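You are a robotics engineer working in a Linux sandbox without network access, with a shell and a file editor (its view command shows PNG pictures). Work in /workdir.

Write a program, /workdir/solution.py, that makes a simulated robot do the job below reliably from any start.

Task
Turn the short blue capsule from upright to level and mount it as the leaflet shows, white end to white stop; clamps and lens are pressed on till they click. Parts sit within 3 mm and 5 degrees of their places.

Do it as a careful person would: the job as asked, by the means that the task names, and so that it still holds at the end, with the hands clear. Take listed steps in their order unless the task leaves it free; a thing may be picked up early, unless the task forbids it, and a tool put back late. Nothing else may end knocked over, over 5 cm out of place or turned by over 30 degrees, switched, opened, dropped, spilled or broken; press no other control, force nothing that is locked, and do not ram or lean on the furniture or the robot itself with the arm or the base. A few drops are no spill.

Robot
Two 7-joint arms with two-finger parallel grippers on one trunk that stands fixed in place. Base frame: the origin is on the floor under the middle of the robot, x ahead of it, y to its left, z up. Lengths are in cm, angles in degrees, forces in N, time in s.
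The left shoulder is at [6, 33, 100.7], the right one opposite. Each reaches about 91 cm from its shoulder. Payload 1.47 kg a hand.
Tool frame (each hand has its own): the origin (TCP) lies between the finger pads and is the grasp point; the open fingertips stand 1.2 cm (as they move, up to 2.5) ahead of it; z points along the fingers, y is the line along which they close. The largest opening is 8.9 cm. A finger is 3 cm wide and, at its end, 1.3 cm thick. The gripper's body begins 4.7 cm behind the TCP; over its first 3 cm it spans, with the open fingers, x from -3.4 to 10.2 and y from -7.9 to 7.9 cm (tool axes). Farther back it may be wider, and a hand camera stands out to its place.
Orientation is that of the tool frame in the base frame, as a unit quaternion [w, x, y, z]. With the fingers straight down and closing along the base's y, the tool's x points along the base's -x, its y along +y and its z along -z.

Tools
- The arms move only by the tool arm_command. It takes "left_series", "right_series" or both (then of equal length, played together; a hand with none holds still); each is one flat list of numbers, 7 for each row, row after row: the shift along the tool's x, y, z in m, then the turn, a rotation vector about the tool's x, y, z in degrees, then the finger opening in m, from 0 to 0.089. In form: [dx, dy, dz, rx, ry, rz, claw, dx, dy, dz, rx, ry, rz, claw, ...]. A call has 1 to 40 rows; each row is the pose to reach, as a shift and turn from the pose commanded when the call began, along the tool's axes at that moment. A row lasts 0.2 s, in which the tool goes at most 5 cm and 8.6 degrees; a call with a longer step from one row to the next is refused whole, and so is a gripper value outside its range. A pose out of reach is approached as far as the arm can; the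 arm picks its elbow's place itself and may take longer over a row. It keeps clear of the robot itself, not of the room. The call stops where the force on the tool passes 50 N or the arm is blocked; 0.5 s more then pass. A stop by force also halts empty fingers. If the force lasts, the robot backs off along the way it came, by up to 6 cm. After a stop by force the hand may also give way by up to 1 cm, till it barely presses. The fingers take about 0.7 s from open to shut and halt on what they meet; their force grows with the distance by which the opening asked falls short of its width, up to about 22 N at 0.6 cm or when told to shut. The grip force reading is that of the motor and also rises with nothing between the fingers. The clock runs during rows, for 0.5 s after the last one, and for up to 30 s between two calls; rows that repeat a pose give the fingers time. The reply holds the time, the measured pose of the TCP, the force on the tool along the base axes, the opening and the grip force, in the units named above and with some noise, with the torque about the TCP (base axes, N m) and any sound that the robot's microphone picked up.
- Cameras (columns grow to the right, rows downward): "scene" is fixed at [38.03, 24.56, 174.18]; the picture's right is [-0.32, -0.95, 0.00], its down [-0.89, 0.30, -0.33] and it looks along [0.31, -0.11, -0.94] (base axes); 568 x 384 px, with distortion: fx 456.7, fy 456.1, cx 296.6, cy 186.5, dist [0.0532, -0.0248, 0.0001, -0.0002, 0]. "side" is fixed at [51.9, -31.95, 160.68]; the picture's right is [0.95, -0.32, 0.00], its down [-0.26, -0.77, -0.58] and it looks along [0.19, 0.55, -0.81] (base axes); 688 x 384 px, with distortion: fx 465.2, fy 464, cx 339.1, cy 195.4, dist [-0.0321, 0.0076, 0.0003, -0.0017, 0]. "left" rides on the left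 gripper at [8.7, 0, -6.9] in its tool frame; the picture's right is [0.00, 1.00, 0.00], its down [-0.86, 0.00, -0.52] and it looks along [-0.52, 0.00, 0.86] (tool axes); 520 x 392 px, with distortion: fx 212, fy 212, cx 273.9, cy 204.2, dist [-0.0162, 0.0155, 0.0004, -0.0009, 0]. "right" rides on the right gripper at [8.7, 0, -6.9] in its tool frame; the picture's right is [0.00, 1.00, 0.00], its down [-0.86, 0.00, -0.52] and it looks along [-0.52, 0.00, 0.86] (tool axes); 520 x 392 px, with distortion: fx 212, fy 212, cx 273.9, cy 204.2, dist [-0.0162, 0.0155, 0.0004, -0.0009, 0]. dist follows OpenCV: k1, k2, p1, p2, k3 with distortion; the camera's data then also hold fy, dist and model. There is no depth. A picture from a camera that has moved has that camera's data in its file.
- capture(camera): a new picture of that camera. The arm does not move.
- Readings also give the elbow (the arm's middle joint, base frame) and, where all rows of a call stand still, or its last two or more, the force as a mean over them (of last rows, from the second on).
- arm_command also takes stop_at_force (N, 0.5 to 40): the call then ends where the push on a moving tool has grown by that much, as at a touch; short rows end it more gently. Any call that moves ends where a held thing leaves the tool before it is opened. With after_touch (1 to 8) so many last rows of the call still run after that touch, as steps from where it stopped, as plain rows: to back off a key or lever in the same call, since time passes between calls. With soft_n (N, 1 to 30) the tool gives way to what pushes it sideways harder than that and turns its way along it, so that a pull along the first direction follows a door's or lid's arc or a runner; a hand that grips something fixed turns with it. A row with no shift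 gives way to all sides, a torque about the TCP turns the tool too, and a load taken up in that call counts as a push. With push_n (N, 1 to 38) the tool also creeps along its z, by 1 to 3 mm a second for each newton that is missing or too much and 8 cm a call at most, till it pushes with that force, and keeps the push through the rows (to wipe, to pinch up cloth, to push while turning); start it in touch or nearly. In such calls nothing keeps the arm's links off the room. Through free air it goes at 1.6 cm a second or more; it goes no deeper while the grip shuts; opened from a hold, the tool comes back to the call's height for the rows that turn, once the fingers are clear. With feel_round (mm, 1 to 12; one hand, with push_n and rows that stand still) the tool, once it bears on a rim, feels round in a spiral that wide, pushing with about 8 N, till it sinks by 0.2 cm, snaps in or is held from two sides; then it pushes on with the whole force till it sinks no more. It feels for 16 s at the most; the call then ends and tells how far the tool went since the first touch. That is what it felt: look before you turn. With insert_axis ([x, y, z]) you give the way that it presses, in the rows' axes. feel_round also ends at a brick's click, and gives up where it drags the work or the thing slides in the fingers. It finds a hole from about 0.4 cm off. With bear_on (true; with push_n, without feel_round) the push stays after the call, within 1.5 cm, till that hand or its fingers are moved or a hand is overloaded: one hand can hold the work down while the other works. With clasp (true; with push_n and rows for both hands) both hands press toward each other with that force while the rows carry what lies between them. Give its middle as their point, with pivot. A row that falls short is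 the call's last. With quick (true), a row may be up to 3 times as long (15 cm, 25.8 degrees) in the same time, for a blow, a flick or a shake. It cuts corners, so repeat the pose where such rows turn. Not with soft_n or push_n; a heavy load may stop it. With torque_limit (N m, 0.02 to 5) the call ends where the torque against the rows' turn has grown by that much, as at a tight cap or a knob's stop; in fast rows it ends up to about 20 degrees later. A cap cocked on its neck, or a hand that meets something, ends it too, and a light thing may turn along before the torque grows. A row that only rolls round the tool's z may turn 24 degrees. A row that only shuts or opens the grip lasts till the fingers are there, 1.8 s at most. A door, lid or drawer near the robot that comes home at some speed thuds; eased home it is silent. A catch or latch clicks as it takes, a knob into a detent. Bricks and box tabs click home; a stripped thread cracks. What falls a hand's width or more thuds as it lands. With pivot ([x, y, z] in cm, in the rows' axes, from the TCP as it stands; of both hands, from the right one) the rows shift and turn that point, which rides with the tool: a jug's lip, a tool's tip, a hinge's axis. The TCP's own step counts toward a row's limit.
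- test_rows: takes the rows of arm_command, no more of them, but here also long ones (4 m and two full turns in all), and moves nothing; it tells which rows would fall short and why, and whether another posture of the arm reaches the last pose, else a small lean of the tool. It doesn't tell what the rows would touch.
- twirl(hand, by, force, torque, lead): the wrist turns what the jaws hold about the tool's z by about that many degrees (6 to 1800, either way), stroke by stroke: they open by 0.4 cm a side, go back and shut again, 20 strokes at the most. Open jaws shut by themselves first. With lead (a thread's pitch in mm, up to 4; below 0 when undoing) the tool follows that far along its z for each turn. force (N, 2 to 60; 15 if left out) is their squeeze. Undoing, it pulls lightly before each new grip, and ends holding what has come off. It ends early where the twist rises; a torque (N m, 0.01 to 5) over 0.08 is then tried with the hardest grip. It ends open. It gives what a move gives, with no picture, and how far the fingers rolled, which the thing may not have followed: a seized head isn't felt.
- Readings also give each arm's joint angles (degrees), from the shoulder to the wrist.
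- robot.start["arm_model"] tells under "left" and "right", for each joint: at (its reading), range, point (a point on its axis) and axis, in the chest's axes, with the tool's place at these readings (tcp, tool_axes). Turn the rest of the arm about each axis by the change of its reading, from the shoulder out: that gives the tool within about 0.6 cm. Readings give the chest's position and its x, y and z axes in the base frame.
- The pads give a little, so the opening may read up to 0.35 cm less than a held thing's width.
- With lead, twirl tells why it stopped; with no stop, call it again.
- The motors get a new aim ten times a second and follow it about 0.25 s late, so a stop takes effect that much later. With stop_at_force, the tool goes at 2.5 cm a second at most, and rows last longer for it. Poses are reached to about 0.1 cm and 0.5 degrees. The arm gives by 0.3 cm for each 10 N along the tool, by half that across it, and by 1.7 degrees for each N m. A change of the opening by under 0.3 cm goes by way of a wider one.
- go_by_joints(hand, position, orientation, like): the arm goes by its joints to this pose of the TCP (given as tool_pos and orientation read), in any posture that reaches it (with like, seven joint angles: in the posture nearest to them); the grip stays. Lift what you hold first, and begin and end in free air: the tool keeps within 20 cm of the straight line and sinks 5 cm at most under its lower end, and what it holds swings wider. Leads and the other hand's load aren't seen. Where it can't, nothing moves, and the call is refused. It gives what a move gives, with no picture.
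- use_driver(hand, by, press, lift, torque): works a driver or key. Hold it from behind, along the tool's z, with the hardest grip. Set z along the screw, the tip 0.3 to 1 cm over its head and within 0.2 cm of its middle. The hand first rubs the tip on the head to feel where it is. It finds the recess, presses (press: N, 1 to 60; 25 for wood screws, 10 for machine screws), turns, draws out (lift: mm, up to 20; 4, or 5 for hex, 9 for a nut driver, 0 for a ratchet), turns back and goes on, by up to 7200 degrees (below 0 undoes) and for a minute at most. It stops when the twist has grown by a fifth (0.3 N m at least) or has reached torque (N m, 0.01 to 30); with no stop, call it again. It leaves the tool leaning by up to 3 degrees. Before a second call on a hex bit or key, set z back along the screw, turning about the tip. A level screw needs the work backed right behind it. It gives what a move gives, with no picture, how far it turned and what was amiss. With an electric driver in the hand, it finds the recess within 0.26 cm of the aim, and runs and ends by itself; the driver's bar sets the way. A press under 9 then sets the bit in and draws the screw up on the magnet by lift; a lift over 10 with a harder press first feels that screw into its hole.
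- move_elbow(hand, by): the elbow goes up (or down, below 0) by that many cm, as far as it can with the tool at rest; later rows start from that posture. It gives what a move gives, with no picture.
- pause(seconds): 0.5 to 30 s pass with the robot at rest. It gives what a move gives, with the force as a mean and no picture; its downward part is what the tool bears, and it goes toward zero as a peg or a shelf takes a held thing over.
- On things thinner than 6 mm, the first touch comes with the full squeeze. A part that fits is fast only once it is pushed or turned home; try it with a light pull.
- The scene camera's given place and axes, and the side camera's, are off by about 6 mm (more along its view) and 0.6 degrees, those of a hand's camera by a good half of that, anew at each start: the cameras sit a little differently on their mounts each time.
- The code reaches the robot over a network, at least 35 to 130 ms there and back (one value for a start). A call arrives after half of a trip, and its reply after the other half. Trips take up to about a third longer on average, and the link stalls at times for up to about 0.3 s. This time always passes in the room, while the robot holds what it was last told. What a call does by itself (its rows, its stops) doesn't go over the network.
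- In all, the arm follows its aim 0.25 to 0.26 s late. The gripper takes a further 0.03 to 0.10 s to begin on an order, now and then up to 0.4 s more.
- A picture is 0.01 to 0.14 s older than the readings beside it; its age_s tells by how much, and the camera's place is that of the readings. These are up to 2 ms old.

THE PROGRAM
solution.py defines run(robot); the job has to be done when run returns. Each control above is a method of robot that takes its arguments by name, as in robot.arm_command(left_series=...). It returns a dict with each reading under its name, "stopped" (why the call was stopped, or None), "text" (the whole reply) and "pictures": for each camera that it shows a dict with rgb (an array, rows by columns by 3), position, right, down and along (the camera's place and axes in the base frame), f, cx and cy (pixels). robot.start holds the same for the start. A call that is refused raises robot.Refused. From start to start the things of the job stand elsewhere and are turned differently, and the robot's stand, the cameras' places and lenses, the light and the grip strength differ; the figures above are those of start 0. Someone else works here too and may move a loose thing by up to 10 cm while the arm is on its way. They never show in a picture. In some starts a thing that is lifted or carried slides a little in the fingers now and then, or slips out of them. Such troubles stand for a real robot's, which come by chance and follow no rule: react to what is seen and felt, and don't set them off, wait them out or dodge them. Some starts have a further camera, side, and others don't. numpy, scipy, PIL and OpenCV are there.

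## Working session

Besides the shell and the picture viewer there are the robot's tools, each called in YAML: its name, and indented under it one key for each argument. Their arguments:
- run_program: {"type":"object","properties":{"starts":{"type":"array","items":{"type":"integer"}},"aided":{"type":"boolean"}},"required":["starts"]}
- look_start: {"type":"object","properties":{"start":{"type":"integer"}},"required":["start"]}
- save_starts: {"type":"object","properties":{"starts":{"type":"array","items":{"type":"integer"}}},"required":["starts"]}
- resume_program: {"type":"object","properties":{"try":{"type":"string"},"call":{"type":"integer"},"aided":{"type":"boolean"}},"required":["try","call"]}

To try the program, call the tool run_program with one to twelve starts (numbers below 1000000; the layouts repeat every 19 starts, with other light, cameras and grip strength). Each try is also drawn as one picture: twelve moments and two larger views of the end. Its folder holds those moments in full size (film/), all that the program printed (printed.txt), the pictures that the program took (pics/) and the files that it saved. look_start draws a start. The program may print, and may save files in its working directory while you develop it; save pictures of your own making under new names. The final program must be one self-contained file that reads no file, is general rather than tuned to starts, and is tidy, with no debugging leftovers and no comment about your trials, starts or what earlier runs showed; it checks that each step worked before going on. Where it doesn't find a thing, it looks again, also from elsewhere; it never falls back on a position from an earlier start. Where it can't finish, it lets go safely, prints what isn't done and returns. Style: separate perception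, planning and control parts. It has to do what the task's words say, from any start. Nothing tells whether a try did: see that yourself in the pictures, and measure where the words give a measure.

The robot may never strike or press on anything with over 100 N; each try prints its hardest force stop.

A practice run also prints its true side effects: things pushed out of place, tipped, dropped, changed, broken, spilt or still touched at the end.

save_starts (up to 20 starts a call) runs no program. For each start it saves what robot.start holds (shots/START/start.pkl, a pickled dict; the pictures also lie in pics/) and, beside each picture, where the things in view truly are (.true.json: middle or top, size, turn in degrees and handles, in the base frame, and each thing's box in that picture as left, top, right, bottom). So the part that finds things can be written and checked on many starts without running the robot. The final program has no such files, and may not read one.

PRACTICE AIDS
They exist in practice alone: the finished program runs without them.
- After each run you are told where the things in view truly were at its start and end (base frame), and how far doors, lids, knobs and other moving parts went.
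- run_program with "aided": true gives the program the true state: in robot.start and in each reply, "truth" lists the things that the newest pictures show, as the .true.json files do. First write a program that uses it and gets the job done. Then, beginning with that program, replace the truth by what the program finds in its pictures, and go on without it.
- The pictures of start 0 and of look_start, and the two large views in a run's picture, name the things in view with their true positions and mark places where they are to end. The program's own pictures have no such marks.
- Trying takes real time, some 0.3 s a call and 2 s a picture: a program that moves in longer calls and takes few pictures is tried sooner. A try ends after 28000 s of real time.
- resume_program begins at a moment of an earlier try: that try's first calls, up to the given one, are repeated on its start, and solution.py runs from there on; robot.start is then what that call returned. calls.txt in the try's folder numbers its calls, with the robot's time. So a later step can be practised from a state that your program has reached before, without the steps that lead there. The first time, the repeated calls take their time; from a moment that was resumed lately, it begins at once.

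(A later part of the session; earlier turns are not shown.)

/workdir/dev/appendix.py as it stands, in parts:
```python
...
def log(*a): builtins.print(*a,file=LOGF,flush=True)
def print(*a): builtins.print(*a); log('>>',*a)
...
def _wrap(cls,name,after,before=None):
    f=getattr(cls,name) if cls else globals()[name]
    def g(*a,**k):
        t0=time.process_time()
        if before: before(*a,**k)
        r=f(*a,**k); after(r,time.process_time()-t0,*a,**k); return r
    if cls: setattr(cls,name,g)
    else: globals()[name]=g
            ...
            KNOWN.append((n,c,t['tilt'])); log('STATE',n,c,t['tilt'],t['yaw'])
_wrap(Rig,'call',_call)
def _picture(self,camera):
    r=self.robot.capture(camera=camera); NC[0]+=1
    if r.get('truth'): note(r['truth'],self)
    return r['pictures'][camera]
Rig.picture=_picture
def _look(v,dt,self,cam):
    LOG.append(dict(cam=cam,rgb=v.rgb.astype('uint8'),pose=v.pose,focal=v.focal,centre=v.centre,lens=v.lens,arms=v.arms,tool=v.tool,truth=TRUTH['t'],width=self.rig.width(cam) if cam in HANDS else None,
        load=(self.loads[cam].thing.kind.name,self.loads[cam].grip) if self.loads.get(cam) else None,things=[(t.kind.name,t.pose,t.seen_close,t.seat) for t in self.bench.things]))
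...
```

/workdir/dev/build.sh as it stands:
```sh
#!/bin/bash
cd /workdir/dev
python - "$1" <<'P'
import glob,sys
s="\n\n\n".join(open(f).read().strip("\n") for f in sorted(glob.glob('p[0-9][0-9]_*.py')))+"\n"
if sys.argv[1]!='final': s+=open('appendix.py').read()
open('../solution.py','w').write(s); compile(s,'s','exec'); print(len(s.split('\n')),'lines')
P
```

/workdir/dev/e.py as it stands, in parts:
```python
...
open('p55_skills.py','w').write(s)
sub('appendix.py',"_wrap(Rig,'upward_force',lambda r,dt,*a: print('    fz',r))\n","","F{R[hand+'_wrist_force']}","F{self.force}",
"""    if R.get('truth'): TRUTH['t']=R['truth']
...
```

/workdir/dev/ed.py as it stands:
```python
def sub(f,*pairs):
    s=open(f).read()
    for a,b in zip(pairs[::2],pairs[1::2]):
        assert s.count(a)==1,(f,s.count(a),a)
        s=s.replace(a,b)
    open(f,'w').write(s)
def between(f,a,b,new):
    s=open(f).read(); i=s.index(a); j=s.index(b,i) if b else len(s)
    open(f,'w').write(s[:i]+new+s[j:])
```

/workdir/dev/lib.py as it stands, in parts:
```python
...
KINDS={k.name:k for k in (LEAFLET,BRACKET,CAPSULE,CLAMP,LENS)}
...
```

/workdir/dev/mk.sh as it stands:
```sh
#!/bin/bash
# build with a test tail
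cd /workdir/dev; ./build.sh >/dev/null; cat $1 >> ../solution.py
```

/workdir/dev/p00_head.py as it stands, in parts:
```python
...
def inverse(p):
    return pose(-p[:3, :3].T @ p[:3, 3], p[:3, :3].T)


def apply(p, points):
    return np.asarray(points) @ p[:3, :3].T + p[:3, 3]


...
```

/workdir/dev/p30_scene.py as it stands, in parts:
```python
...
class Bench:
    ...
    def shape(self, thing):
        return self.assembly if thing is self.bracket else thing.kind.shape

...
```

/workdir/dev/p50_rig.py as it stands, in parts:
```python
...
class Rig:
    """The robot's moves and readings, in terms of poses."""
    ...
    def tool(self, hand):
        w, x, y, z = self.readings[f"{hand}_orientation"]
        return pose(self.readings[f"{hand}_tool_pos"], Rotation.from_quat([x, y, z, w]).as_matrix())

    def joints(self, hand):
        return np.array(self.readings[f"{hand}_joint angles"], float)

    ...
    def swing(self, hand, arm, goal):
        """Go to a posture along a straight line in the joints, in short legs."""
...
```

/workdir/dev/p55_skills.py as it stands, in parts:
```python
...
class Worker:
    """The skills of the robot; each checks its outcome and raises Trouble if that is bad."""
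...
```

```bash
cd /workdir/dev; n=$(grep -n "ROUTE lens" ../runs/026_start14/log.txt | head -1 | cut -d: -f1); tail -n +$n ../runs/026_start14/log.txt | cut -c1-170 | head -75
```

```text
ROUTE lens left g3 c=0.2 q=[ 5 50  2 65 -1 45 -2] at [81.63 24.61 74.  ] up[0. 0. 1.] -> left g3 c=0.1 q=[29 34  1 90 -7 36 15] at [66.71 -0.34 80.42] up[0. 0. 1.] SEAT 7
== take
   #136 t=279.4 l goj  at [79.07 24.88 87.28] e[-0.1  -0.09  0.01] F[-0.4  0.3 -0.8] w8.89 q[ 5 45  1 75  0 41 -2]  
   #137 t=281.3 l rows1  at [79.09 24.96 87.24] e[-0.08 -0.01 -0.03] F[-0.08  0.09 -0.13] w4.6   
   #138 t=282.5 l rows3  at [79.09 24.94 87.25] e[-0.08 -0.03 -0.02] F[ 0.18 -0.22 -0.15] w4.6   
  look 34 left 0.0s 
    refine lens [81.49 24.69 74.  ] d [-0.15  0.    0.   -0.  ] 0.83 ERR [-0.09 -0.06  0.    0.    0.   -0.  ] tilt0
   #140 t=285.9 l rows11 {'stop_at_force': 6} at [78.99 25.06 82.77] e[-0.04  0.01 -0.08] F[ 0.  -0.9  0.2] w4.6   
  look 35 left 0.0s 
    refine lens [81.51 24.7  74.  ] d [0.01 0.02 0.   0.  ] 0.92 ERR [-0.08 -0.04  0.    0.    0.   -0.  ] tilt0
   #142 t=288.7 l rows9 {'stop_at_force': 6} at [80.   25.02 80.04] e[-0.06  0.11  0.01] F[0.2 0.2 0.8] w4.6   
  look 36 left 0.0s 
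    refine lens [81.58 24.75 74.  ] d [ 0.03  0.07  0.   -0.  ] 1.00 ERR [-0.04  0.03  0.    0.    0.   -0.  ] tilt0
   #144 t=291.6 l rows9 {'stop_at_force': 6} at [81.08 24.93 77.28] e[-0.06  0.12  0.07] F[ 0.4  0.1 -0.4] w4.6   
   #145 t=292.8 l rows1  at [81.09 24.94 77.28] e[-0.05  0.13  0.07] F[0.07 0.01 0.08] w2.13   
== mount
   #146 t=296.1 l rows13  at [81.12 24.73 87.73] e[-0.02 -0.08 -0.05] F[-0.8  0.3 -0.2] w2.13   
  look 37 left 0.0s 
    grip lens d [-0.  0.  0.  0.  0.  0.] 1.00 ERR [ 0.05  0.15 -0.05 -0.09  0.    0.  ] tilt0 0.1s
   #148 t=297.8 l goj  at [66.24 -0.17 88.12] e[0.02 0.   0.02] F[ 0.7  0.  -0.3] w2.13 q[28 34  2 91 -8 36 16]  
   #149 t=299.1 l rows3  at [66.3  -0.08 88.13] e[0.08 0.09 0.03] F[-0.11  0.02 -0.37] w2.13   
  look 38 left 0.0s 
    grip lens d [-0.  0.  0.  0.  0.  0.] 0.96 ERR [-0.06 -0.08  0.05  0.05 -0.1   0.  ] tilt0 0.1s
    refine bracket [66.92 -0.2  74.  ] d [0.15 0.2  0.   0.16] 0.79 ERR [0.08 0.13 0.   0.   0.   0.03] tilt0
   #151 t=301.4 l rows4 {'stop_at_force': 6} at [66.43 -0.06 87.59] e[ 0.   -0.03 -0.01] F[ 1.2 -0.3 -0.7] w2.13   
  look 39 left 0.0s 
    grip lens d [-0.  0.  0.  0.  0.  0.] 0.79 ERR [-0.03  0.02  0.01  0.03  0.01 -0.  ] tilt0 0.1s
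    refine bracket [66.82 -0.28 74.  ] d [-0.07 -0.1   0.    0.03] 0.81 ERR [0.01 0.03 0.   0.   0.   0.06] tilt0
   #153 t=304.5 l rows8 {'stop_at_force': 6} at [66.31 -0.17 85.04] e[-0.02 -0.06 -0.06] F[0.8 0.2 0.5] w2.13   
  look 40 left 0.0s 
    grip lens d [  0.12   0.02   0.46  -0.07 -13.46  -0.01] 0.81 ERR [  0.47   0.15  -0.56   0.1  -13.57   0.01] tilt0 0.9s
    refine bracket [66.79 -0.37 74.  ] d [ 0.   -0.1   0.   -0.13] 0.72 ERR [ 0.01 -0.07  0.    0.    0.   -0.07] tilt0
    white 0.62
   #155 t=308.0 l rows6 {'stop_at_force': 6} at [65.91 -0.03 85.35] e[-0.06  0.04 -0.06] F[ 0.3 -0.8 -0.5] w2.13   
  look 41 left 0.0s 
    grip lens d [-0.65 -0.01 -0.01  0.02 14.45  0.02] 1.00 ERRC [-0.03  0.06 -0.6 ] tilt 14 vs 13 yaw 161 vs -134.0 z83.4 1.0s
    refine bracket [66.87 -0.28 74.  ] d [0.05 0.11 0.   0.01] 0.75 ERR [ 0.06  0.04  0.    0.    0.   -0.06] tilt0
   #157 t=311.8 l rows6  at [66.56 -0.13 85.56] e[-0.07  0.06 -0.05] F[-0.5  0.6 -0.2] w2.13   
   #158 t=313.2 l rows4  at [66.56 -0.13 85.57] e[-0.07  0.06 -0.04] F[ 0.02  0.34 -0.13] w2.13   
   #159 t=316.0 l rows16 {'stop_at_force': 2.0} at [66.67 -0.21 84.32] e[ 0.04 -0.02  0.91] F[0.6 0.6 0.8] w2.13  stopped in row 11 (left hand): the force on the tool cha
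   LOWER = 0.10604328743218616
   #160 t=318.3 l rows8 {'push_n': 5.0} at [66.77 -0.3  84.34] e[ 0.1  -0.09  0.02] F[-0.72  0.94  3.94] w2.13   
   #161 t=320.5 l rows8 {'push_n': 9.0} at [66.8  -0.22 84.39] e[0.03 0.08 0.05] F[-1.65  1.12  8.18] w2.13   
   #162 t=322.6 l rows7  at [66.75 -0.18 84.42] e[-0.05  0.04 -0.3 ] F[ 1.08 -0.14  4.17] w2.13   
   #163 t=324.4 l rows6  at [66.74 -0.18 84.42] e[-0.06  0.04 -0.47] F[ 0.35 -0.35  3.34] w2.13   
   #164 t=326.2 l rows6  at [66.73 -0.4  84.31] e[-0.01 -0.22 -0.25] F[ 0.02 -0.05  2.65] w2.13   
   #165 t=328.1 l rows6  at [66.73 -0.41 84.31] e[-0.01 -0.23 -0.36] F[ 0.18 -0.11  2.41] w2.13   
   #166 t=329.9 l rows6  at [66.71 -0.22 84.62] e[-0.02  0.19  0.09] F[-0.12  0.08  0.  ] w2.13   
   #167 t=331.8 l rows6  at [66.61 -0.22 84.82] e[-0.12  0.19  0.07] F[ 0.14 -0.16 -0.14] w2.13   
   #168 t=333.6 l rows6  at [66.62 -0.28 85.02] e[-0.11  0.13  0.05] F[-0.09 -0.15 -0.18] w2.13   
   HOLDS = False
   PRESS = False
   #169 t=335.0 l rows4  at [66.74 -0.08 85.2 ] e[ 0.07  0.13 -0.01] F[-0.2 -0.8 -0.3] w2.13   
   #170 t=336.3 l rows3  at [66.58  0.14 85.25] e[-0.05  0.33  0.04] F[-0.2  0.4  0.8] w2.13   
   #171 t=338.5 l rows13 {'stop_at_force': 2.0} at [66.58 -0.01 84.35] e[-0.05  0.18  0.94] F[-0.7 -0.3  0.2] w2.13  stopped in row 8 (left hand): the force on the tool c
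   LOWER = 0.1360432874321873
   #172 t=340.7 l rows8 {'push_n': 5.0} at [66.67  0.02 84.34] e[ 0.09  0.03 -0.01] F[-0.69  0.38  4.61] w2.13   
   #173 t=343.0 l rows8 {'push_n': 9.0} at [66.76 -0.14 84.28] e[ 0.09 -0.16 -0.06] F[-1.34  0.46  8.1 ] w2.13   
   #174 t=345.1 l rows7  at [66.77 -0.13 84.29] e[ 0.01  0.01 -0.32] F[ 0.51 -0.56  5.4 ] w2.13   
   #175 t=346.9 l rows6  at [66.72 -0.09 84.3 ] e[-0.04  0.05 -0.53] F[ 0.8  -0.72  3.44] w2.13   
   #176 t=348.8 l rows6  at [66.58 -0.07 84.32] e[-0.14  0.02 -0.12] F[ 0.69 -0.24  2.48] w2.13   
   #177 t=350.6 l rows6  at [66.56 -0.06 84.32] e[-0.16  0.03 -0.23] F[ 0.05 -0.19  1.34] w2.13   
   #178 t=352.4 l rows6  at [66.58  0.09 84.63] e[-0.14  0.18 -0.14] F[0.04 0.03 0.09] w2.13   
   #179 t=354.3 l rows6  at [66.45  0.09 84.77] e[-0.27  0.18 -0.22] F[-0.01  0.07 -0.1 ] w2.13   
   #180 t=356.1 l rows6  at [66.35  0.14 85.07] e[-0.1   0.05  0.08] F[ 0.25 -0.03  0.06] w2.13   
   HOLDS = False
   PRESS = False
   SEAT = False
   #181 t=358.0 l rows6  at [66.58  0.1  88.23] e[ 0.13  0.01 -0.07] F[ 0.4 -0.7  0.5] w2.13   
  look 42 left 0.0s 
    grip lens d [ 0. -0. -0.  0.  0.  0.] 0.96 ERR [ 0.21 -0.03 -0.66  0.11 -0.06  0.  ] tilt2 0.1s
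   #183 t=359.4 l rows3  at [66.71 -0.11 88.55] e[ 0.08  0.08 -0.06] F[-0.3 -0.1  0.8] w2.13   
  look 43 left 0.0s 
    grip lens d [ 0. -0. -0.  0.  0.  0.] 0.88 ERR [ 0.2  -0.17 -0.54 -0.46  0.07  0.  ] tilt1 0.1s
    refine bracket [66.86 -0.1  74.  ] d [-0.07  0.17  0.    0.22] 0.81 ERR [-0.01  0.21  0.    0.    0.    0.16] tilt0
```

```bash
cd /workdir/dev; n=$(grep -n "ROUTE capsule" ../runs/026_start8/log.txt | sed -n 3p | cut -d: -f1); tail -n +$n ../runs/026_start8/log.txt | cut -c1-200 | head -45; cat t2.py; python t2.py 26_14 38 39 40 41 42 43
```

```text
ROUTE capsule right g31 c=0.5 q=[  20   34   -3  103  -79  -40 -129] at [59.68  6.41 82.48] up[1. 0. 0.] -> right g31 c=0.1 q=[ 18  33  -1  97 -30  26  52] at [ 73.67 -14.63  78.08] up[0. 0. 1.] SEAT 
== take
   #76 t=184.0 l goj  at [ 52.73  41.12 103.22] e[0.   0.14 0.02] F[ 0.3 -0.1  0.1] w8.9 q[ -6 -10   1 120 -12  59 -65]  
   #77 t=186.1 l goj  at [ 34.39  61.48 107.42] e[-0.04  0.05  0.03] F[-0.5 -0.5  0.3] w8.9 q[-42 -15  -2 115   0  80   0]  
   #78 t=188.6 r goj  at [ 56.32 -62.69 109.23] e[-0.12 -0.1   0.  ] F[ 0.   0.7 -0.1] w8.9 q[-33  -3   6 113 -29  38 -40]  
   #79 t=190.3 r goj  at [ 73.11 -33.63 108.65] e[-0.07  0.03  0.  ] F[-1.4  0.8  0. ] w8.9 q[ -3  10  -4 111 -61  -2 -78]  
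   #80 t=192.0 r goj  at [56.67  1.11 99.88] e[-0.15  0.09  0.06] F[-0.9 -0.9  0.1] w8.9 q[  17   22   -5  110  -89  -42 -120]  
   #81 t=193.6 r rows1  at [56.73  1.07 99.82] e[-0.09  0.05 -0.  ] F[ 0.03  0.16 -0.25] w8.9   
   #82 t=194.8 r rows3  at [56.73  1.07 99.81] e[-0.1   0.05 -0.02] F[ 0.1 -0.2  0. ] w8.9   
  look 17 right 0.0s 
    refine capsule [59.89  6.2  82.48] d [ 0.   -0.28  0.09 -0.  ] 0.95 ERR [ 0.    0.1   0.23  0.83 -0.    0.  ] tilt90
    search lens 0.95 [74.26 12.39 74.  ] ERR [-0.32 -0.44  0.    0.    0.   -0.  ] tilt0 0.0s
    refine lens [74.23 12.24 74.  ] d [ 0.03 -0.15  0.    0.  ] 1.00 ERR [-0.29 -0.59  0.    0.    0.   -0.  ] tilt0
   #84 t=198.5 r rows11 {'stop_at_force': 6} at [56.88  0.9  95.52] e[-0.13  0.08  0.03] F[ 0.2 -0.2  0.9] w8.9   
  look 18 right 0.0s 
    refine capsule [59.94  6.26 82.48] d [ 0.   -0.02 -0.08 -0.  ] 0.93 ERR [ 0.    0.09  0.16  0.65 -0.    0.  ] tilt90
   #86 t=201.9 r rows11 {'stop_at_force': 6} at [57.02  0.94 91.19] e[-0.02  0.05  0.05] F[0.8 0.1 0.2] w8.9   
  look 19 right 0.0s 
    refine capsule [59.86  6.17 82.48] d [0.   0.03 0.11 0.  ] 0.97 ERR [ 0.    0.12  0.27  0.76 -0.    0.  ] tilt90
   #88 t=205.4 r rows11 {'stop_at_force': 6} at [56.99  0.81 86.78] e[ 0.02  0.01 -0.02] F[-0.1  0.5 -0.5] w8.9   
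  look 20 right 0.0s 
    refine capsule [60.04  6.23 82.48] d [ 0.   -0.13 -0.13 -0.  ] 0.95 ERR [ 0.   -0.01  0.13  0.41 -0.    0.  ] tilt90
   #90 t=208.3 r rows9 {'stop_at_force': 6} at [58.37  3.22 85.38] e[0.01 0.07 0.08] F[-0.2 -0.2  0.4] w8.9   
  look 21 right 0.0s 
    refine capsule [59.97  6.27 82.48] d [ 0.    0.08 -0.    0.  ] 0.85 ERR [ 0.    0.07  0.13  0.63 -0.    0.  ] tilt90
   #92 t=211.2 r rows9 {'stop_at_force': 6} at [59.51  5.39 83.81] e[-0.03 -0.08  0.01] F[-0.8  0.   0.6] w8.9   
   #93 t=213.0 r rows1  at [59.55  5.36 83.84] e[ 0.01 -0.11  0.04] F[0.04 0.06 1.51] w5.6   
== mount
   #94 t=216.2 r rows13  at [59.46  5.53 94.42] e[-0.08  0.06  0.11] F[ 0.2 -0.3 -2.5] w5.6   
  look 22 right 0.0s 
    grip capsule d [ 0.07 -0.    0.17  0.06  1.    0.05] 0.80 ERR [10.45  0.3   0.41 79.64  0.72  0.59] tilt90 0.3s
   #96 t=218.5 r goj  at [ 56.4    3.25 102.36] e[ 0.04  0.03 -0.01] F[ 0.3  0.  -1.7] w5.6 q[  17   21   -2  105  -94  -39 -112]  
   #97 t=221.0 r goj  at [ 53.13   0.83 110.58] e[ 0.   -0.09  0.17] F[ 0.2  0.5 -0.6] w5.6 q[  19   11   -4  102 -110  -44  -92]  
   #98 t=224.4 r goj  at [ 49.95  -1.37 118.62] e[0.06 0.   0.13] F[ 0.4  0.  -1.8] w5.6 q[  20    4   -6   94 -123  -50  -74]  
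>> Trouble: the right arm has no free path.
== put_aside
== set_down
   #99 t=227.6 r goj  at [ 57.85   7.23 118.93] e[-0.04 -0.03 -0.02] F[ 0.1 -0.1 -2.1] w5.6 q[ 22  10   0 100 -85 -27 -45]  
   #100 t=231.0 r goj  at [ 54.56   4.91 127.02] e[-0.12 -0.03  0.05] F[-0.1  0.2  0.1] w5.6 q[  27    6   -5   84 -121  -32   -3]  
>> Trouble: the right arm has no free path.
== put_aside
== set_down
   #101 t=236.3 r goj  at [ 51.56   2.53 134.95] e[ 0.05 -0.04 -0.16] F[ 0.9  0.7 -2.1] w5.6 q[  31    7   -9   65 -139  -44   20]  
   #102 t=238.0 r goj  at [ 56.    12.76 131.15] e[-0.06  0.05  0.04] F[-0.5 -0.9 -1.9] w5.6 q[   2   16   37   73 -134  -17   47]  
>> Trouble: the right arm has no free path.
exec(open('/workdir/dev/lib.py').read())
L=load_log(sys.argv[1]); ims=[]
for i in map(int,sys.argv[2:]):
    v=view_of(L[i]); t=[t for t in L[i]['truth'] if 'lens' in t['name']]
    if not t: continue
    t=t[0]; c=v.pixels(np.array(t['centre'])); d=np.linalg.norm(v.eye-t['centre']); r=212*2.2/d
    M=np.array([[110/r,0,110-c[0]*110/r],[0,110/r,110-c[1]*110/r]])
    im=cv2.warpAffine(v.rgb[...,::-1].astype('uint8'),M,(220,220),flags=cv2.INTER_CUBIC)
    cv2.putText(im,f"{i} tilt{t['tilt']} d{d:.0f}",(4,16),0,0.5,(0,0,0),1); ims.append(im)
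ims+=[ims[0]*0]*(-len(ims)%6)
cv2.imwrite('/workdir/m1.png',np.vstack([np.hstack(ims[k:k+6]) for k in range(0,len(ims),6)]))
```

View /workdir/m1.png

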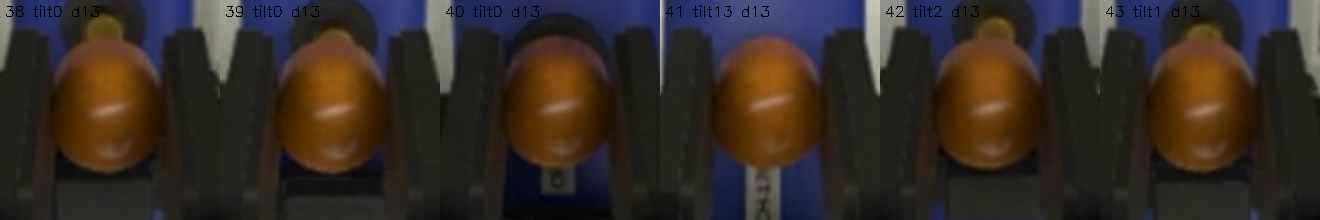

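```bash
cd /workdir/dev; export OMP_NUM_THREADS=1 OPENBLAS_NUM_THREADS=1; cat > tslide.py <<'P'
exec(open('lib.py').read())
for f in sorted(glob.glob('/workdir/runs/02*/log.pkl')):
    L=pickle.load(open(f,'rb')); prev=None
    for i,e in enumerate(L):
        if not e['load'] or not e['truth']: prev=None; continue
        kind=KINDS[e['load'][0]]; bel=apply(e['tool']@e['load'][1],kind.shape.centre)
        ts=[t for t in e['truth'] if t['name'].split()[-1]==kind.name]
        if not ts: continue
        t=min(ts,key=lambda t:np.linalg.norm(np.array(t['centre'])-bel))
        if np.linalg.norm(np.array(t['centre'])-bel)>3: continue
        c=apply(inverse(e['tool']),np.array(t['centre']))
        if prev is not None and np.linalg.norm(c-prev[0])>0.27:
            print(f.split('/')[-2],i,kind.name,'tool d',c-prev[0],'world d',e['tool'][:3,:3]@(c-prev[0]),'tilt',prev[1],t['tilt'],'down in tool',-e['tool'][2,:3])
        prev=(c,t['tilt'])
P
python tslide.py
```

```text
023_start3 10 capsule tool d [ 0.   -0.06  0.27] world d [ 0.12  0.14 -0.21] tilt 1 1 down in tool [-0.63  0.    0.77]
023_start3 18 clamp tool d [ 0.1   0.01 -0.26] world d [0.09 0.05 0.26] tilt 0 0 down in tool [-0. -0.  1.]
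023_start6 47 lens tool d [-0.12 -0.15 -0.26] world d [-0.07  0.21  0.23] tilt 1 1 down in tool [-0.19 -0.    0.98]
023_start7 31 lens tool d [ 0.03 -0.04  0.27] world d [ 0.07 -0.05 -0.26] tilt 0 0 down in tool [-0.17  0.    0.99]
023_start8 18 clamp tool d [0.14 0.23 0.09] world d [-0.03  0.24 -0.15] tilt 1 1 down in tool [0.51 0.01 0.86]
023_start9 10 capsule tool d [-0.25 -0.2   0.52] world d [-0.06  0.19 -0.58] tilt 90 1 down in tool [-0.49  0.    0.87]
023_start9 21 clamp tool d [-0.21 -0.12 -0.15] world d [-0.24  0.01  0.15] tilt 1 1 down in tool [-0.01  0.    1.  ]
024_start11 32 clamp tool d [-0.3  -0.24  0.06] world d [-0.09  0.23 -0.3 ] tilt 90 3 down in tool [-1.    0.    0.07]
024_start11 56 lens tool d [ 0.28  0.07 -0.01] world d [-0.19 -0.21 -0.09] tilt 0 0 down in tool [0.35 0.   0.94]
024_start3 36 clamp tool d [-0.27 -0.06  0.04] world d [-0.25 -0.09 -0.08] tilt 0 0 down in tool [-0.17 -0.    0.98]
024_start3 50 clamp tool d [ 0.13  0.25 -0.02] world d [-0.24  0.15 -0.02] tilt 0 0 down in tool [0.34 0.   0.94]
024_start5 10 capsule tool d [-0.07  0.06  1.04] world d [ 0.14  0.43 -0.93] tilt 90 4 down in tool [-0.49  0.    0.87]
024_start5 16 clamp tool d [ 0.14 -0.    0.44] world d [-0.02 -0.14 -0.44] tilt 0 2 down in tool [0. 0. 1.]
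024_start5 24 clamp tool d [-0.04  0.09  0.8 ] world d [ 0.06 -0.19 -0.78] tilt 0 2 down in tool [0.17 0.   0.98]
024_start9 12 capsule tool d [-0.25 -0.06  0.64] world d [ 0.   -0.11 -0.69] tilt 90 1 down in tool [-0.49 -0.    0.87]
024_start9 193 clamp tool d [-0.13  0.08  0.31] world d [-0.03 -0.11 -0.33] tilt 0 1 down in tool [-0.18 -0.01  0.98]
024_start9 203 clamp tool d [0.04 0.1  0.65] world d [ 0.08  0.1  -0.65] tilt 1 0 down in tool [ 0.18 -0.    0.98]
024_start9 214 clamp tool d [ 0.03 -0.15  0.32] world d [-0.04  0.15 -0.32] tilt 0 0 down in tool [-0. -0.  1.]
025_start4 53 lens tool d [ 0.12 -0.18 -0.17] world d [0.2  0.01 0.19] tilt 0 0 down in tool [-0.18 -0.    0.98]
025_start9 11 capsule tool d [-0.05  0.16  0.46] world d [-0.16 -0.36 -0.29] tilt 84 7 down in tool [-0.85 -0.    0.53]
025_start9 17 capsule tool d [-0.18  0.05  0.32] world d [-0.09 -0.1  -0.34] tilt 0 3 down in tool [-0.16  0.    0.99]
025_start9 67 lens tool d [ 0.12  0.18 -0.17] world d [-0.14  0.15  0.18] tilt 0 0 down in tool [-0.87  0.    0.5 ]
026_start11 20 capsule tool d [-0.19  0.15  0.26] world d [-0.08 -0.13 -0.32] tilt 1 0 down in tool [-0.49 -0.    0.87]
026_start11 26 clamp tool d [-0.   -0.08  0.91] world d [ 0.01  0.07 -0.91] tilt 0 1 down in tool [ 0.01 -0.    1.  ]
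026_start11 35 clamp tool d [-0.23 -0.1   0.21] world d [-0.16  0.15 -0.24] tilt 0 1 down in tool [-0.15  0.01  0.99]
026_start11 45 lens tool d [ 0.31  0.   -0.07] world d [ 0.22 -0.07  0.22] tilt 0 0 down in tool [-0.51  0.    0.86]
026_start11 46 lens tool d [-0.38 -0.14  0.06] world d [-0.24  0.22 -0.24] tilt 0 0 down in tool [-0.51  0.    0.86]
026_start14 22 clamp tool d [-0.22  0.15 -0.2 ] world d [-0.26 -0.07  0.2 ] tilt 0 0 down in tool [0.01 0.   1.  ]
026_start14 32 clamp tool d [-0.21  0.02 -0.2 ] world d [-0.26  0.07  0.11] tilt 0 0 down in tool [-0.34 -0.    0.94]
026_start14 38 lens tool d [-0.14  0.23  0.06] world d [-0.18 -0.18 -0.1 ] tilt 0 0 down in tool [-0.34 -0.    0.94]
026_start15 27 clamp tool d [-0.22  0.06  0.16] world d [-0.15 -0.06 -0.22] tilt 1 1 down in tool [-0.33 -0.    0.94]
026_start16 34 lens tool d [-0.23  0.1  -0.18] world d [-0.22 -0.17  0.14] tilt 0 1 down in tool [-0.18 -0.    0.98]
026_start17 17 capsule tool d [-0.24 -0.12  0.5 ] world d [ 0.08  0.1  -0.55] tilt 0 3 down in tool [-0.34 -0.    0.94]
026_start17 25 clamp tool d [0.2  0.02 0.2 ] world d [-0.05  0.16 -0.23] tilt 0 0 down in tool [ 0.17 -0.01  0.99]
026_start18 9 capsule tool d [0.09 0.12 0.38] world d [-0.12 -0.34 -0.18] tilt 89 1 down in tool [-0.75 -0.    0.66]
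026_start18 41 clamp tool d [-0.15  0.07  0.41] world d [ 0.05 -0.05 -0.44] tilt 0 1 down in tool [-0.33 -0.    0.94]
026_start8 32 capsule tool d [0.23 0.22 0.1 ] world d [ 0.2  -0.26 -0.02] tilt 1 1 down in tool [-0.34 -0.01  0.94]
026_start8 40 clamp tool d [-0.18  0.21  0.04] world d [-0.17 -0.18 -0.12] tilt 1 1 down in tool [-0.48  0.01  0.88]
```

```bash
cd /workdir/dev; sed -n 94,125p ../runs/026_start8/calls.txt | cut -c1-330; grep -c . ../runs/026_start8/calls.txt; grep -il refus ../runs/02*/calls.txt
```

```text
94 216.2 s arm_command
95 216.3 s capture
96 218.5 s go_by_joints
97 221.0 s go_by_joints
98 224.4 s go_by_joints
99 227.6 s go_by_joints
100 231.0 s go_by_joints
101 236.3 s go_by_joints
102 238.0 s go_by_joints
103 263.0 s arm_command
104 268.7 s arm_command
105 271.1 s arm_command
106 274.4 s arm_command
107 276.0 s go_by_joints
108 277.5 s go_by_joints
109 279.8 s go_by_joints
110 281.4 s go_by_joints
111 281.5 s capture
112 281.6 s capture
113 290.7 s go_by_joints
114 292.8 s go_by_joints
115 294.0 s arm_command
116 294.1 s capture
117 296.7 s go_by_joints
118 298.2 s go_by_joints
119 299.4 s arm_command
120 299.6 s capture
121 303.2 s go_by_joints
122 305.6 s go_by_joints
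123 306.9 s arm_command
124 307.1 s capture
125 323.4 s go_by_joints
352
```

```bash
cd /workdir/dev; python - <<'P'
exec(open('ed.py').read())
sub('appendix.py','''_wrap(Rig,'call',_call)
''','''_wrap(Rig,'call',_call)
_rigcall=Rig.call
def _refusal(self,hand,aim,control,/,**k):
    try: return _rigcall(self,hand,aim,control,**k)
    except self.robot.Refused as e:
        log('>> REFUSED',hand,self.joints(hand).round(),'->',np.round(k.get('like',[])),str(e)[:260]); raise
Rig.call=_refusal
''')
P
cat > x3.py <<'P'

def run(robot):
    w=Worker(robot); arm=w.planner.arms['right']; q0=w.rig.joints('right'); print(q0)
    goal=np.array([18,33,-1,97,-30,26,52.])
    for legs in (3,2,1,5,8):
        q=q0+(goal-q0)/legs; tool=arm.tool(q); x,y,z,ww=Rotation.from_matrix(tool[:3,:3]).as_quat().tolist()
        try:
            r=robot.go_by_joints(hand='right',position=tool[:3,3].tolist(),orientation=[ww,x,y,z],like=q.tolist()); print(legs,'ok',q,r['right_joint angles']); 
            break
        except robot.Refused as e: print(legs,q,tool[:3,3],e)
    w.rig.readings.update(r); w.rig.claws['right']=0
    try: w.rig.swing('right',arm,goal); print('arrived')
    except robot.Refused as e: print(e)
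P
./mk.sh x3.py
```

```text
(no output)
```

resume_program:
  try: "026_start8"
  call: 94

```text
start 8: the program ran to its end; ended at 213 s after 5 calls; force stops 0; side effects: cm capsule is still touched; picture: runs/027_start8/film.png
truly, at the start (base frame, cm): capsule bracket middle [73.7, -14.5, 76.6], turned 170.0 degrees; short blue capsule middle [74.1, -33.8, 82.5], turned 159.0 degrees; black strap clamp middle [71.8, 27.2, 77.5], turned -61.0 degrees; black strap clamp middle [79.8, 3.3, 77.5], turned -69.0 degrees; orange lens middle [74.7, 12.7, 75.1], turned -70.0 degrees
truly, at the end (base frame, cm): capsule bracket middle [73.7, -14.5, 76.6], turned 170.0 degrees; short blue capsule middle [66.0, 3.7, 92.7], turned -48.0 degrees; black strap clamp middle [71.8, 27.2, 77.5], turned -61.0 degrees; black strap clamp middle [79.8, 3.3, 77.5], turned -69.0 degrees; orange lens middle [74.7, 12.7, 75.1], turned -70.0 degrees; leaflet middle [105.2, -15.0, 87.3], turned -79.0 degrees
[  17.8   33.8   -0.5  102.9  -79.7  -38.3 -128.7]
3 [ 17.87  33.53  -0.67 100.93 -63.13 -16.87 -68.47] [69.31  0.19 93.36] it found no way there; nothing moved
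2 [ 17.9   33.4   -0.75  99.95 -54.85  -6.15 -38.35] [72.34 -3.68 92.34] it found no way there; nothing moved
1 [ 18.  33.  -1.  97. -30.  26.  52.] [ 72.49 -14.67  87.33] it found no way there; nothing moved
5 ok [ 17.84  33.64  -0.6  101.72 -69.76 -25.44 -92.56] [17.7, 33.7, -0.5, 101.2, -70.9, -25.3, -91.4]
it found no way there; nothing moved
```

```bash
cd /workdir/dev; cat > x3.py <<'P'

def run(robot):
    w=Worker(robot); arm=w.planner.arms['right']; q0=w.rig.joints('right'); print(q0)
    def go(q):
        tool=arm.tool(q); x,y,z,ww=Rotation.from_matrix(tool[:3,:3]).as_quat().tolist()
        try:
            r=robot.go_by_joints(hand='right',position=tool[:3,3].tolist(),orientation=[ww,x,y,z],like=list(map(float,q))); return 'ok', r['right_joint angles'], r['clock']
        except robot.Refused as e: return str(e)
    for q in ([18,33.5,-0.7,101,-63,-17,-128],[18,33.8,-0.5,103,-80,-38,-68],[18,23.5,-0.7,101,-63,-17,-68],[18,13.5,-0.7,101,-63,-17,-68],[18,13.5,-0.7,101,-55,-6,-38],[18,13.5,-0.7,101,-30,26,52],[18,33.5,-0.7,101,-63,-17,-68]):
        q=np.array(q,float); r=go(q); print(q,arm.tool(q)[:3,3],r)
        if r[0]=='ok': print('   back',go(q0))
P
./mk.sh x3.py
```

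```text
(no output)
```

resume_program:
  try: "026_start8"
  call: 94

```text
start 8: the program ran to its end; ended at 224 s after 10 calls; force stops 0; side effects: cm capsule is still touched; picture: runs/028_start8/film.png
truly, at the start (base frame, cm): capsule bracket middle [73.7, -14.5, 76.6], turned 170.0 degrees; short blue capsule middle [74.1, -33.8, 82.5], turned 159.0 degrees; black strap clamp middle [71.8, 27.2, 77.5], turned -61.0 degrees; black strap clamp middle [79.8, 3.3, 77.5], turned -69.0 degrees; orange lens middle [74.7, 12.7, 75.1], turned -70.0 degrees
truly, at the end (base frame, cm): capsule bracket middle [73.7, -14.5, 76.6], turned 170.0 degrees; short blue capsule middle [59.8, 6.2, 93.0], turned -22.0 degrees; black strap clamp middle [71.8, 27.2, 77.5], turned -61.0 degrees; black strap clamp middle [79.8, 3.3, 77.5], turned -69.0 degrees; orange lens middle [74.7, 12.7, 75.1], turned -70.0 degrees
[  17.8   33.8   -0.5  102.9  -79.7  -38.3 -128.7]
[  18.    33.5   -0.7  101.   -63.   -17.  -128. ] [69.23  0.33 93.4 ] ('ok', [19.9, 33.9, -3.3, 99.8, -66.1, -17.9, -123.8], 212.5)
   back ('ok', [18.3, 33.9, -0.9, 102.5, -80.1, -38.2, -127.9], 213.8)
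[ 18.   33.8  -0.5 103.  -80.  -38.  -68. ] [59.36  5.78 94.14] ('ok', [16.3, 34.0, 1.6, 102.7, -80.9, -37.1, -68.0], 216.7)
   back ('ok', [16.5, 33.8, 1.1, 102.7, -80.5, -37.5, -128.4], 218.8)
[ 18.   23.5  -0.7 101.  -63.  -17.  -68. ] [ 69.42   0.39 105.73] it found no way there; nothing moved
[ 18.   13.5  -0.7 101.  -63.  -17.  -68. ] [ 67.57  -0.21 117.92] ('ok', [17.8, 13.7, -0.9, 99.7, -67.1, -16.8, -64.0], 221.4)
   back ('ok', [16.0, 34.0, 1.7, 102.6, -80.6, -37.7, -128.6], 223.9)
[ 18.   13.5  -0.7 101.  -55.   -6.  -38. ] [ 70.7   -4.06 116.25] it found no way there; nothing moved
[ 18.   13.5  -0.7 101.  -30.   26.   52. ] [ 71.64 -14.58 107.12] it found no way there; nothing moved
[ 18.   33.5  -0.7 101.  -63.  -17.  -68. ] [69.23  0.33 93.4 ] it found no way there; nothing moved
```

```bash
cd /workdir/dev; cat > x3.py <<'P'

def run(robot):
    w=Worker(robot); arm=w.planner.arms['right']; q0=w.rig.joints('right'); print(q0)
    def go(q):
        tool=arm.tool(q); x,y,z,ww=Rotation.from_matrix(tool[:3,:3]).as_quat().tolist()
        try:
            r=robot.go_by_joints(hand='right',position=tool[:3,3].tolist(),orientation=[ww,x,y,z],like=list(map(float,q))); return np.abs(r['right_joint angles']-q).max()
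        except robot.Refused as e: return None
    q0=np.array([18,20,-0.5,103,-80,-38,-128.]); print(go(q0))
    for q7 in (-128,-98,-68,-38):
        row=[]
        for q6 in (-38,-28,-18,-8,2,12,22):
            q=q0.copy(); q[4:]=(-65,q6,q7); r=go(q); row.append('  X ' if r is None else '%4.0f'%r)
            if r is not None and go(q0) is None: row[-1]+='!'
        print(q7,*row)
P
./mk.sh x3.py
```

```text
(no output)
```

resume_program:
  try: "026_start8"
  call: 94

```text
start 8: the program ran to its end; ended at 285 s after 48 calls; force stops 0; side effects: cm capsule is still touched; picture: runs/029_start8/film.png
truly, at the start (base frame, cm): capsule bracket middle [73.7, -14.5, 76.6], turned 170.0 degrees; short blue capsule middle [74.1, -33.8, 82.5], turned 159.0 degrees; black strap clamp middle [71.8, 27.2, 77.5], turned -61.0 degrees; black strap clamp middle [79.8, 3.3, 77.5], turned -69.0 degrees; orange lens middle [74.7, 12.7, 75.1], turned -70.0 degrees
truly, at the end (base frame, cm): capsule bracket middle [73.7, -14.5, 76.6], turned 170.0 degrees; short blue capsule middle [59.7, 6.4, 108.0], turned -162.0 degrees; black strap clamp middle [71.8, 27.2, 77.5], turned -61.0 degrees; black strap clamp middle [79.8, 3.3, 77.5], turned -69.0 degrees; orange lens middle [74.7, 12.7, 75.1], turned -70.0 degrees
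[  17.8   33.8   -0.5  102.9  -79.7  -38.3 -128.7]
0.5999999999999943
-128    1    1    2    2    2    2    2
-98    2    1    0    1    1    2    2
-68    2    2   X    X    X    X     1
-38    2    2   X    X    X    X    X
```

resume_program:
  try: "026_start8"
  call: 80

```text
start 8: the program ran to its end; ended at 296 s after 57 calls; force stops 0; side effects: none; picture: runs/030_start8/film.png
truly, at the start (base frame, cm): capsule bracket middle [73.7, -14.5, 76.6], turned 170.0 degrees; short blue capsule middle [74.1, -33.8, 82.5], turned 159.0 degrees; black strap clamp middle [71.8, 27.2, 77.5], turned -61.0 degrees; black strap clamp middle [79.8, 3.3, 77.5], turned -69.0 degrees; orange lens middle [74.7, 12.7, 75.1], turned -70.0 degrees
truly, at the end (base frame, cm): capsule bracket middle [73.7, -14.5, 76.6], turned 170.0 degrees; short blue capsule middle [59.8, 6.0, 82.5], turned -119.0 degrees; black strap clamp middle [71.8, 27.2, 77.5], turned -61.0 degrees; black strap clamp middle [79.8, 3.3, 77.5], turned -69.0 degrees; orange lens middle [74.7, 12.7, 75.1], turned -70.0 degrees
[  15.    22.4   -2.4  109.4  -88.7  -41.6 -120.8]
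0.9
-128    2    1    3    5    2    3    2
-98    3    2    2    3    2    1    0
-68    1    1    1    3    2    1    1
-38    2    2    2    2    1    1    1
```

```bash
cd /workdir/dev; n=$(grep -n "ROUTE lens" ../runs/026_start8/log.txt | head -1 | cut -d: -f1); tail -n +$n ../runs/026_start8/log.txt | grep -E "grip|refine br|LOWER|SEAT|PRESS|push" | cut -c1-150 | head -60
```

```text
ROUTE lens right g5 c=1.1 q=[34 61  0 51 -2 39  4] at [74.76 12.52 74.  ] up[0. 0. 1.] -> right g5 c=0.1 q=[ 14  32   1  98  21  22 -34] at [ 73.76 -1
    grip lens d [0. 0. 0. 0. 0. 0.] 1.00 ERR [ 0.04  0.01 -0.   -0.01 -0.14 -0.  ] tilt0 0.1s
    grip lens d [ 0.03  0.02 -0.01 -0.09  1.02 -0.04] 0.84 ERR [-0.25 -0.05  0.09  0.28  1.15 -0.  ] tilt0 0.1s
    refine bracket [ 73.94 -14.37  74.  ] d [-0.15 -0.2   0.   -0.07] 0.78 ERR [-0.11 -0.15  0.    0.    0.    0.43] tilt0
    grip lens d [-0. -0.  0.  0.  0.  0.] 0.70 ERR [-0.22  0.08  0.1   0.24  0.03 -0.  ] tilt1 0.1s
    refine bracket [ 73.96 -14.4   74.  ] d [-0.03  0.03  0.    0.01] 0.81 ERR [-0.14 -0.12  0.    0.    0.    0.44] tilt0
    grip lens d [ 0.08 -0.02 -0.14  0.11  2.61  0.05] 0.77 ERR [-0.34  0.    0.1   0.12  2.64 -0.  ] tilt1 0.1s
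    refine bracket [ 73.91 -14.45  74.  ] d [ 0.05  0.05  0.   -0.01] 0.81 ERR [-0.1  -0.07  0.    0.    0.    0.43] tilt0
    grip lens d [-0.3  -0.01 -0.1   0.07 12.91  0.02] 0.89 ERRC [0.26 0.28 0.35] tilt 13 vs 4 yaw -149 vs -70.0 z82.7 0.7s
    refine bracket [ 73.86 -14.43  74.  ] d [ 0.05 -0.01  0.   -0.07] 0.79 ERR [-0.05 -0.08  0.    0.    0.    0.36] tilt0
   LOWER = 1.1469210081306613
   LOWER = 1.2469210081306699
   LOWER = 1.2369210081306647
   SEAT = False
    grip lens d [ -0.29   0.01   0.57  -0.06 -13.37  -0.03] 0.91 ERRC [-0.18 -0.06 -0.4 ] tilt 14 vs 17 yaw -149 vs -70.0 z85.3 1.0s
    grip lens d [-0.  0.  0.  0.  0.  0.] 0.68 ERR [ 0.25  0.04 -0.44 -0.13 -0.32 -0.  ] tilt3 0.1s
    refine bracket [ 73.85 -14.52  74.  ] d [-0.    0.1   0.    0.06] 0.84 ERR [-0.05  0.01  0.    0.    0.    0.42] tilt0
    grip lens d [-0.  0.  0.  0.  0.  0.] 0.76 ERR [ 0.1   0.02 -0.41 -0.13 -0.32 -0.  ] tilt3 0.1s
    refine bracket [ 73.96 -14.47  74.  ] d [-0.11 -0.07  0.   -0.05] 0.80 ERR [-0.15 -0.05  0.    0.    0.    0.37] tilt0
    grip lens d [  0.67  -0.     0.02   0.   -10.68   0.01] 0.90 ERR [  0.29  -0.05  -0.21  -0.14 -11.    -0.01] tilt3 1.0s
    refine bracket [ 73.83 -14.42  74.  ] d [ 0.14 -0.03  0.    0.02] 0.83 ERR [-0.01 -0.09  0.    0.    0.    0.39] tilt0
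    grip lens d [-0.  0.  0.  0.  0.  0.] 0.88 ERRC [-0.03  0.03 -0.2 ] tilt 0 vs 8 yaw -150 vs -71.0 z83.1 0.1s
    refine bracket [ 73.84 -14.47  74.  ] d [-0.03  0.05  0.    0.06] 0.82 ERR [-0.04 -0.04  0.    0.    0.    0.45] tilt0
   LOWER = 0.6330510861841532
   LOWER = 0.7430510861841526
   LOWER = 0.6430510861841441
   LOWER = 0.5430510861841498
   LOWER = 0.6730510861841452
   LOWER = 0.6330510861841532
   LOWER = 0.10305108618415204
   #321 t=656.3 r rows8 {'push_n': 5.0} at [ 72.68 -15.02  83.91] e[-0.03  0.   -0.04] F[0.33 0.04 4.48] w2.17   
   #322 t=658.5 r rows8 {'push_n': 9.0} at [ 72.77 -14.9   83.73] e[ 0.09  0.12 -0.18] F[-1.46 -0.26  8.44] w2.17   
   PRESS = False
   SEAT = False
    grip lens d [-0.  0.  0.  0.  0.  0.] 0.82 ERRC [ 0.05  0.01 -0.16] tilt 0 vs 7 yaw -150 vs -70.0 z85.6 0.1s
    grip lens d [-0.  0.  0.  0.  0.  0.] 0.85 ERRC [-0.02 -0.01 -0.16] tilt 0 vs 7 yaw -150 vs -70.0 z85.9 0.1s
    refine bracket [ 73.88 -14.41  74.  ] d [-0.02 -0.06  0.    0.02] 0.77 ERR [-0.06 -0.1   0.    0.    0.    0.48] tilt0
    grip lens d [-0.  0.  0.  0.  0.  0.] 0.87 ERRC [ 0.1  -0.01 -0.21] tilt 0 vs 7 yaw -150 vs -70.0 z85.4 0.1s
    refine bracket [ 73.96 -14.46  74.  ] d [-0.09  0.03  0.    0.  ] 0.77 ERR [-0.15 -0.07  0.    0.    0.    0.48] tilt0
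    grip lens d [-0.  0.  0.  0.  0.  0.] 0.87 ERRC [ 0.04 -0.02 -0.08] tilt 0 vs 7 yaw -150 vs -70.0 z82.8 0.1s
    refine bracket [ 73.87 -14.48  74.  ] d [0.09 0.04 0.   0.  ] 0.81 ERR [-0.06 -0.03  0.    0.    0.    0.48] tilt0
    grip lens d [ 0.03 -0.03 -0.16  0.16  3.64  0.1 ] 0.86 ERRC [ 0.11  0.05 -0.  ] tilt 4 vs 7 yaw -150 vs -70.0 z82.9 0.1s
    refine bracket [ 73.92 -14.45  74.  ] d [-0.04 -0.05  0.   -0.02] 0.82 ERR [-0.11 -0.07  0.    0.    0.    0.45] tilt0
   LOWER = 0.15133661055426728
   PRESS = True
   SEAT = True
    refine bracket [ 73.91 -14.42  74.  ] d [ 0.01 -0.02  0.   -0.3 ] 0.75 ERR [ 0.   -0.08  0.    0.    0.    0.16] tilt0
```

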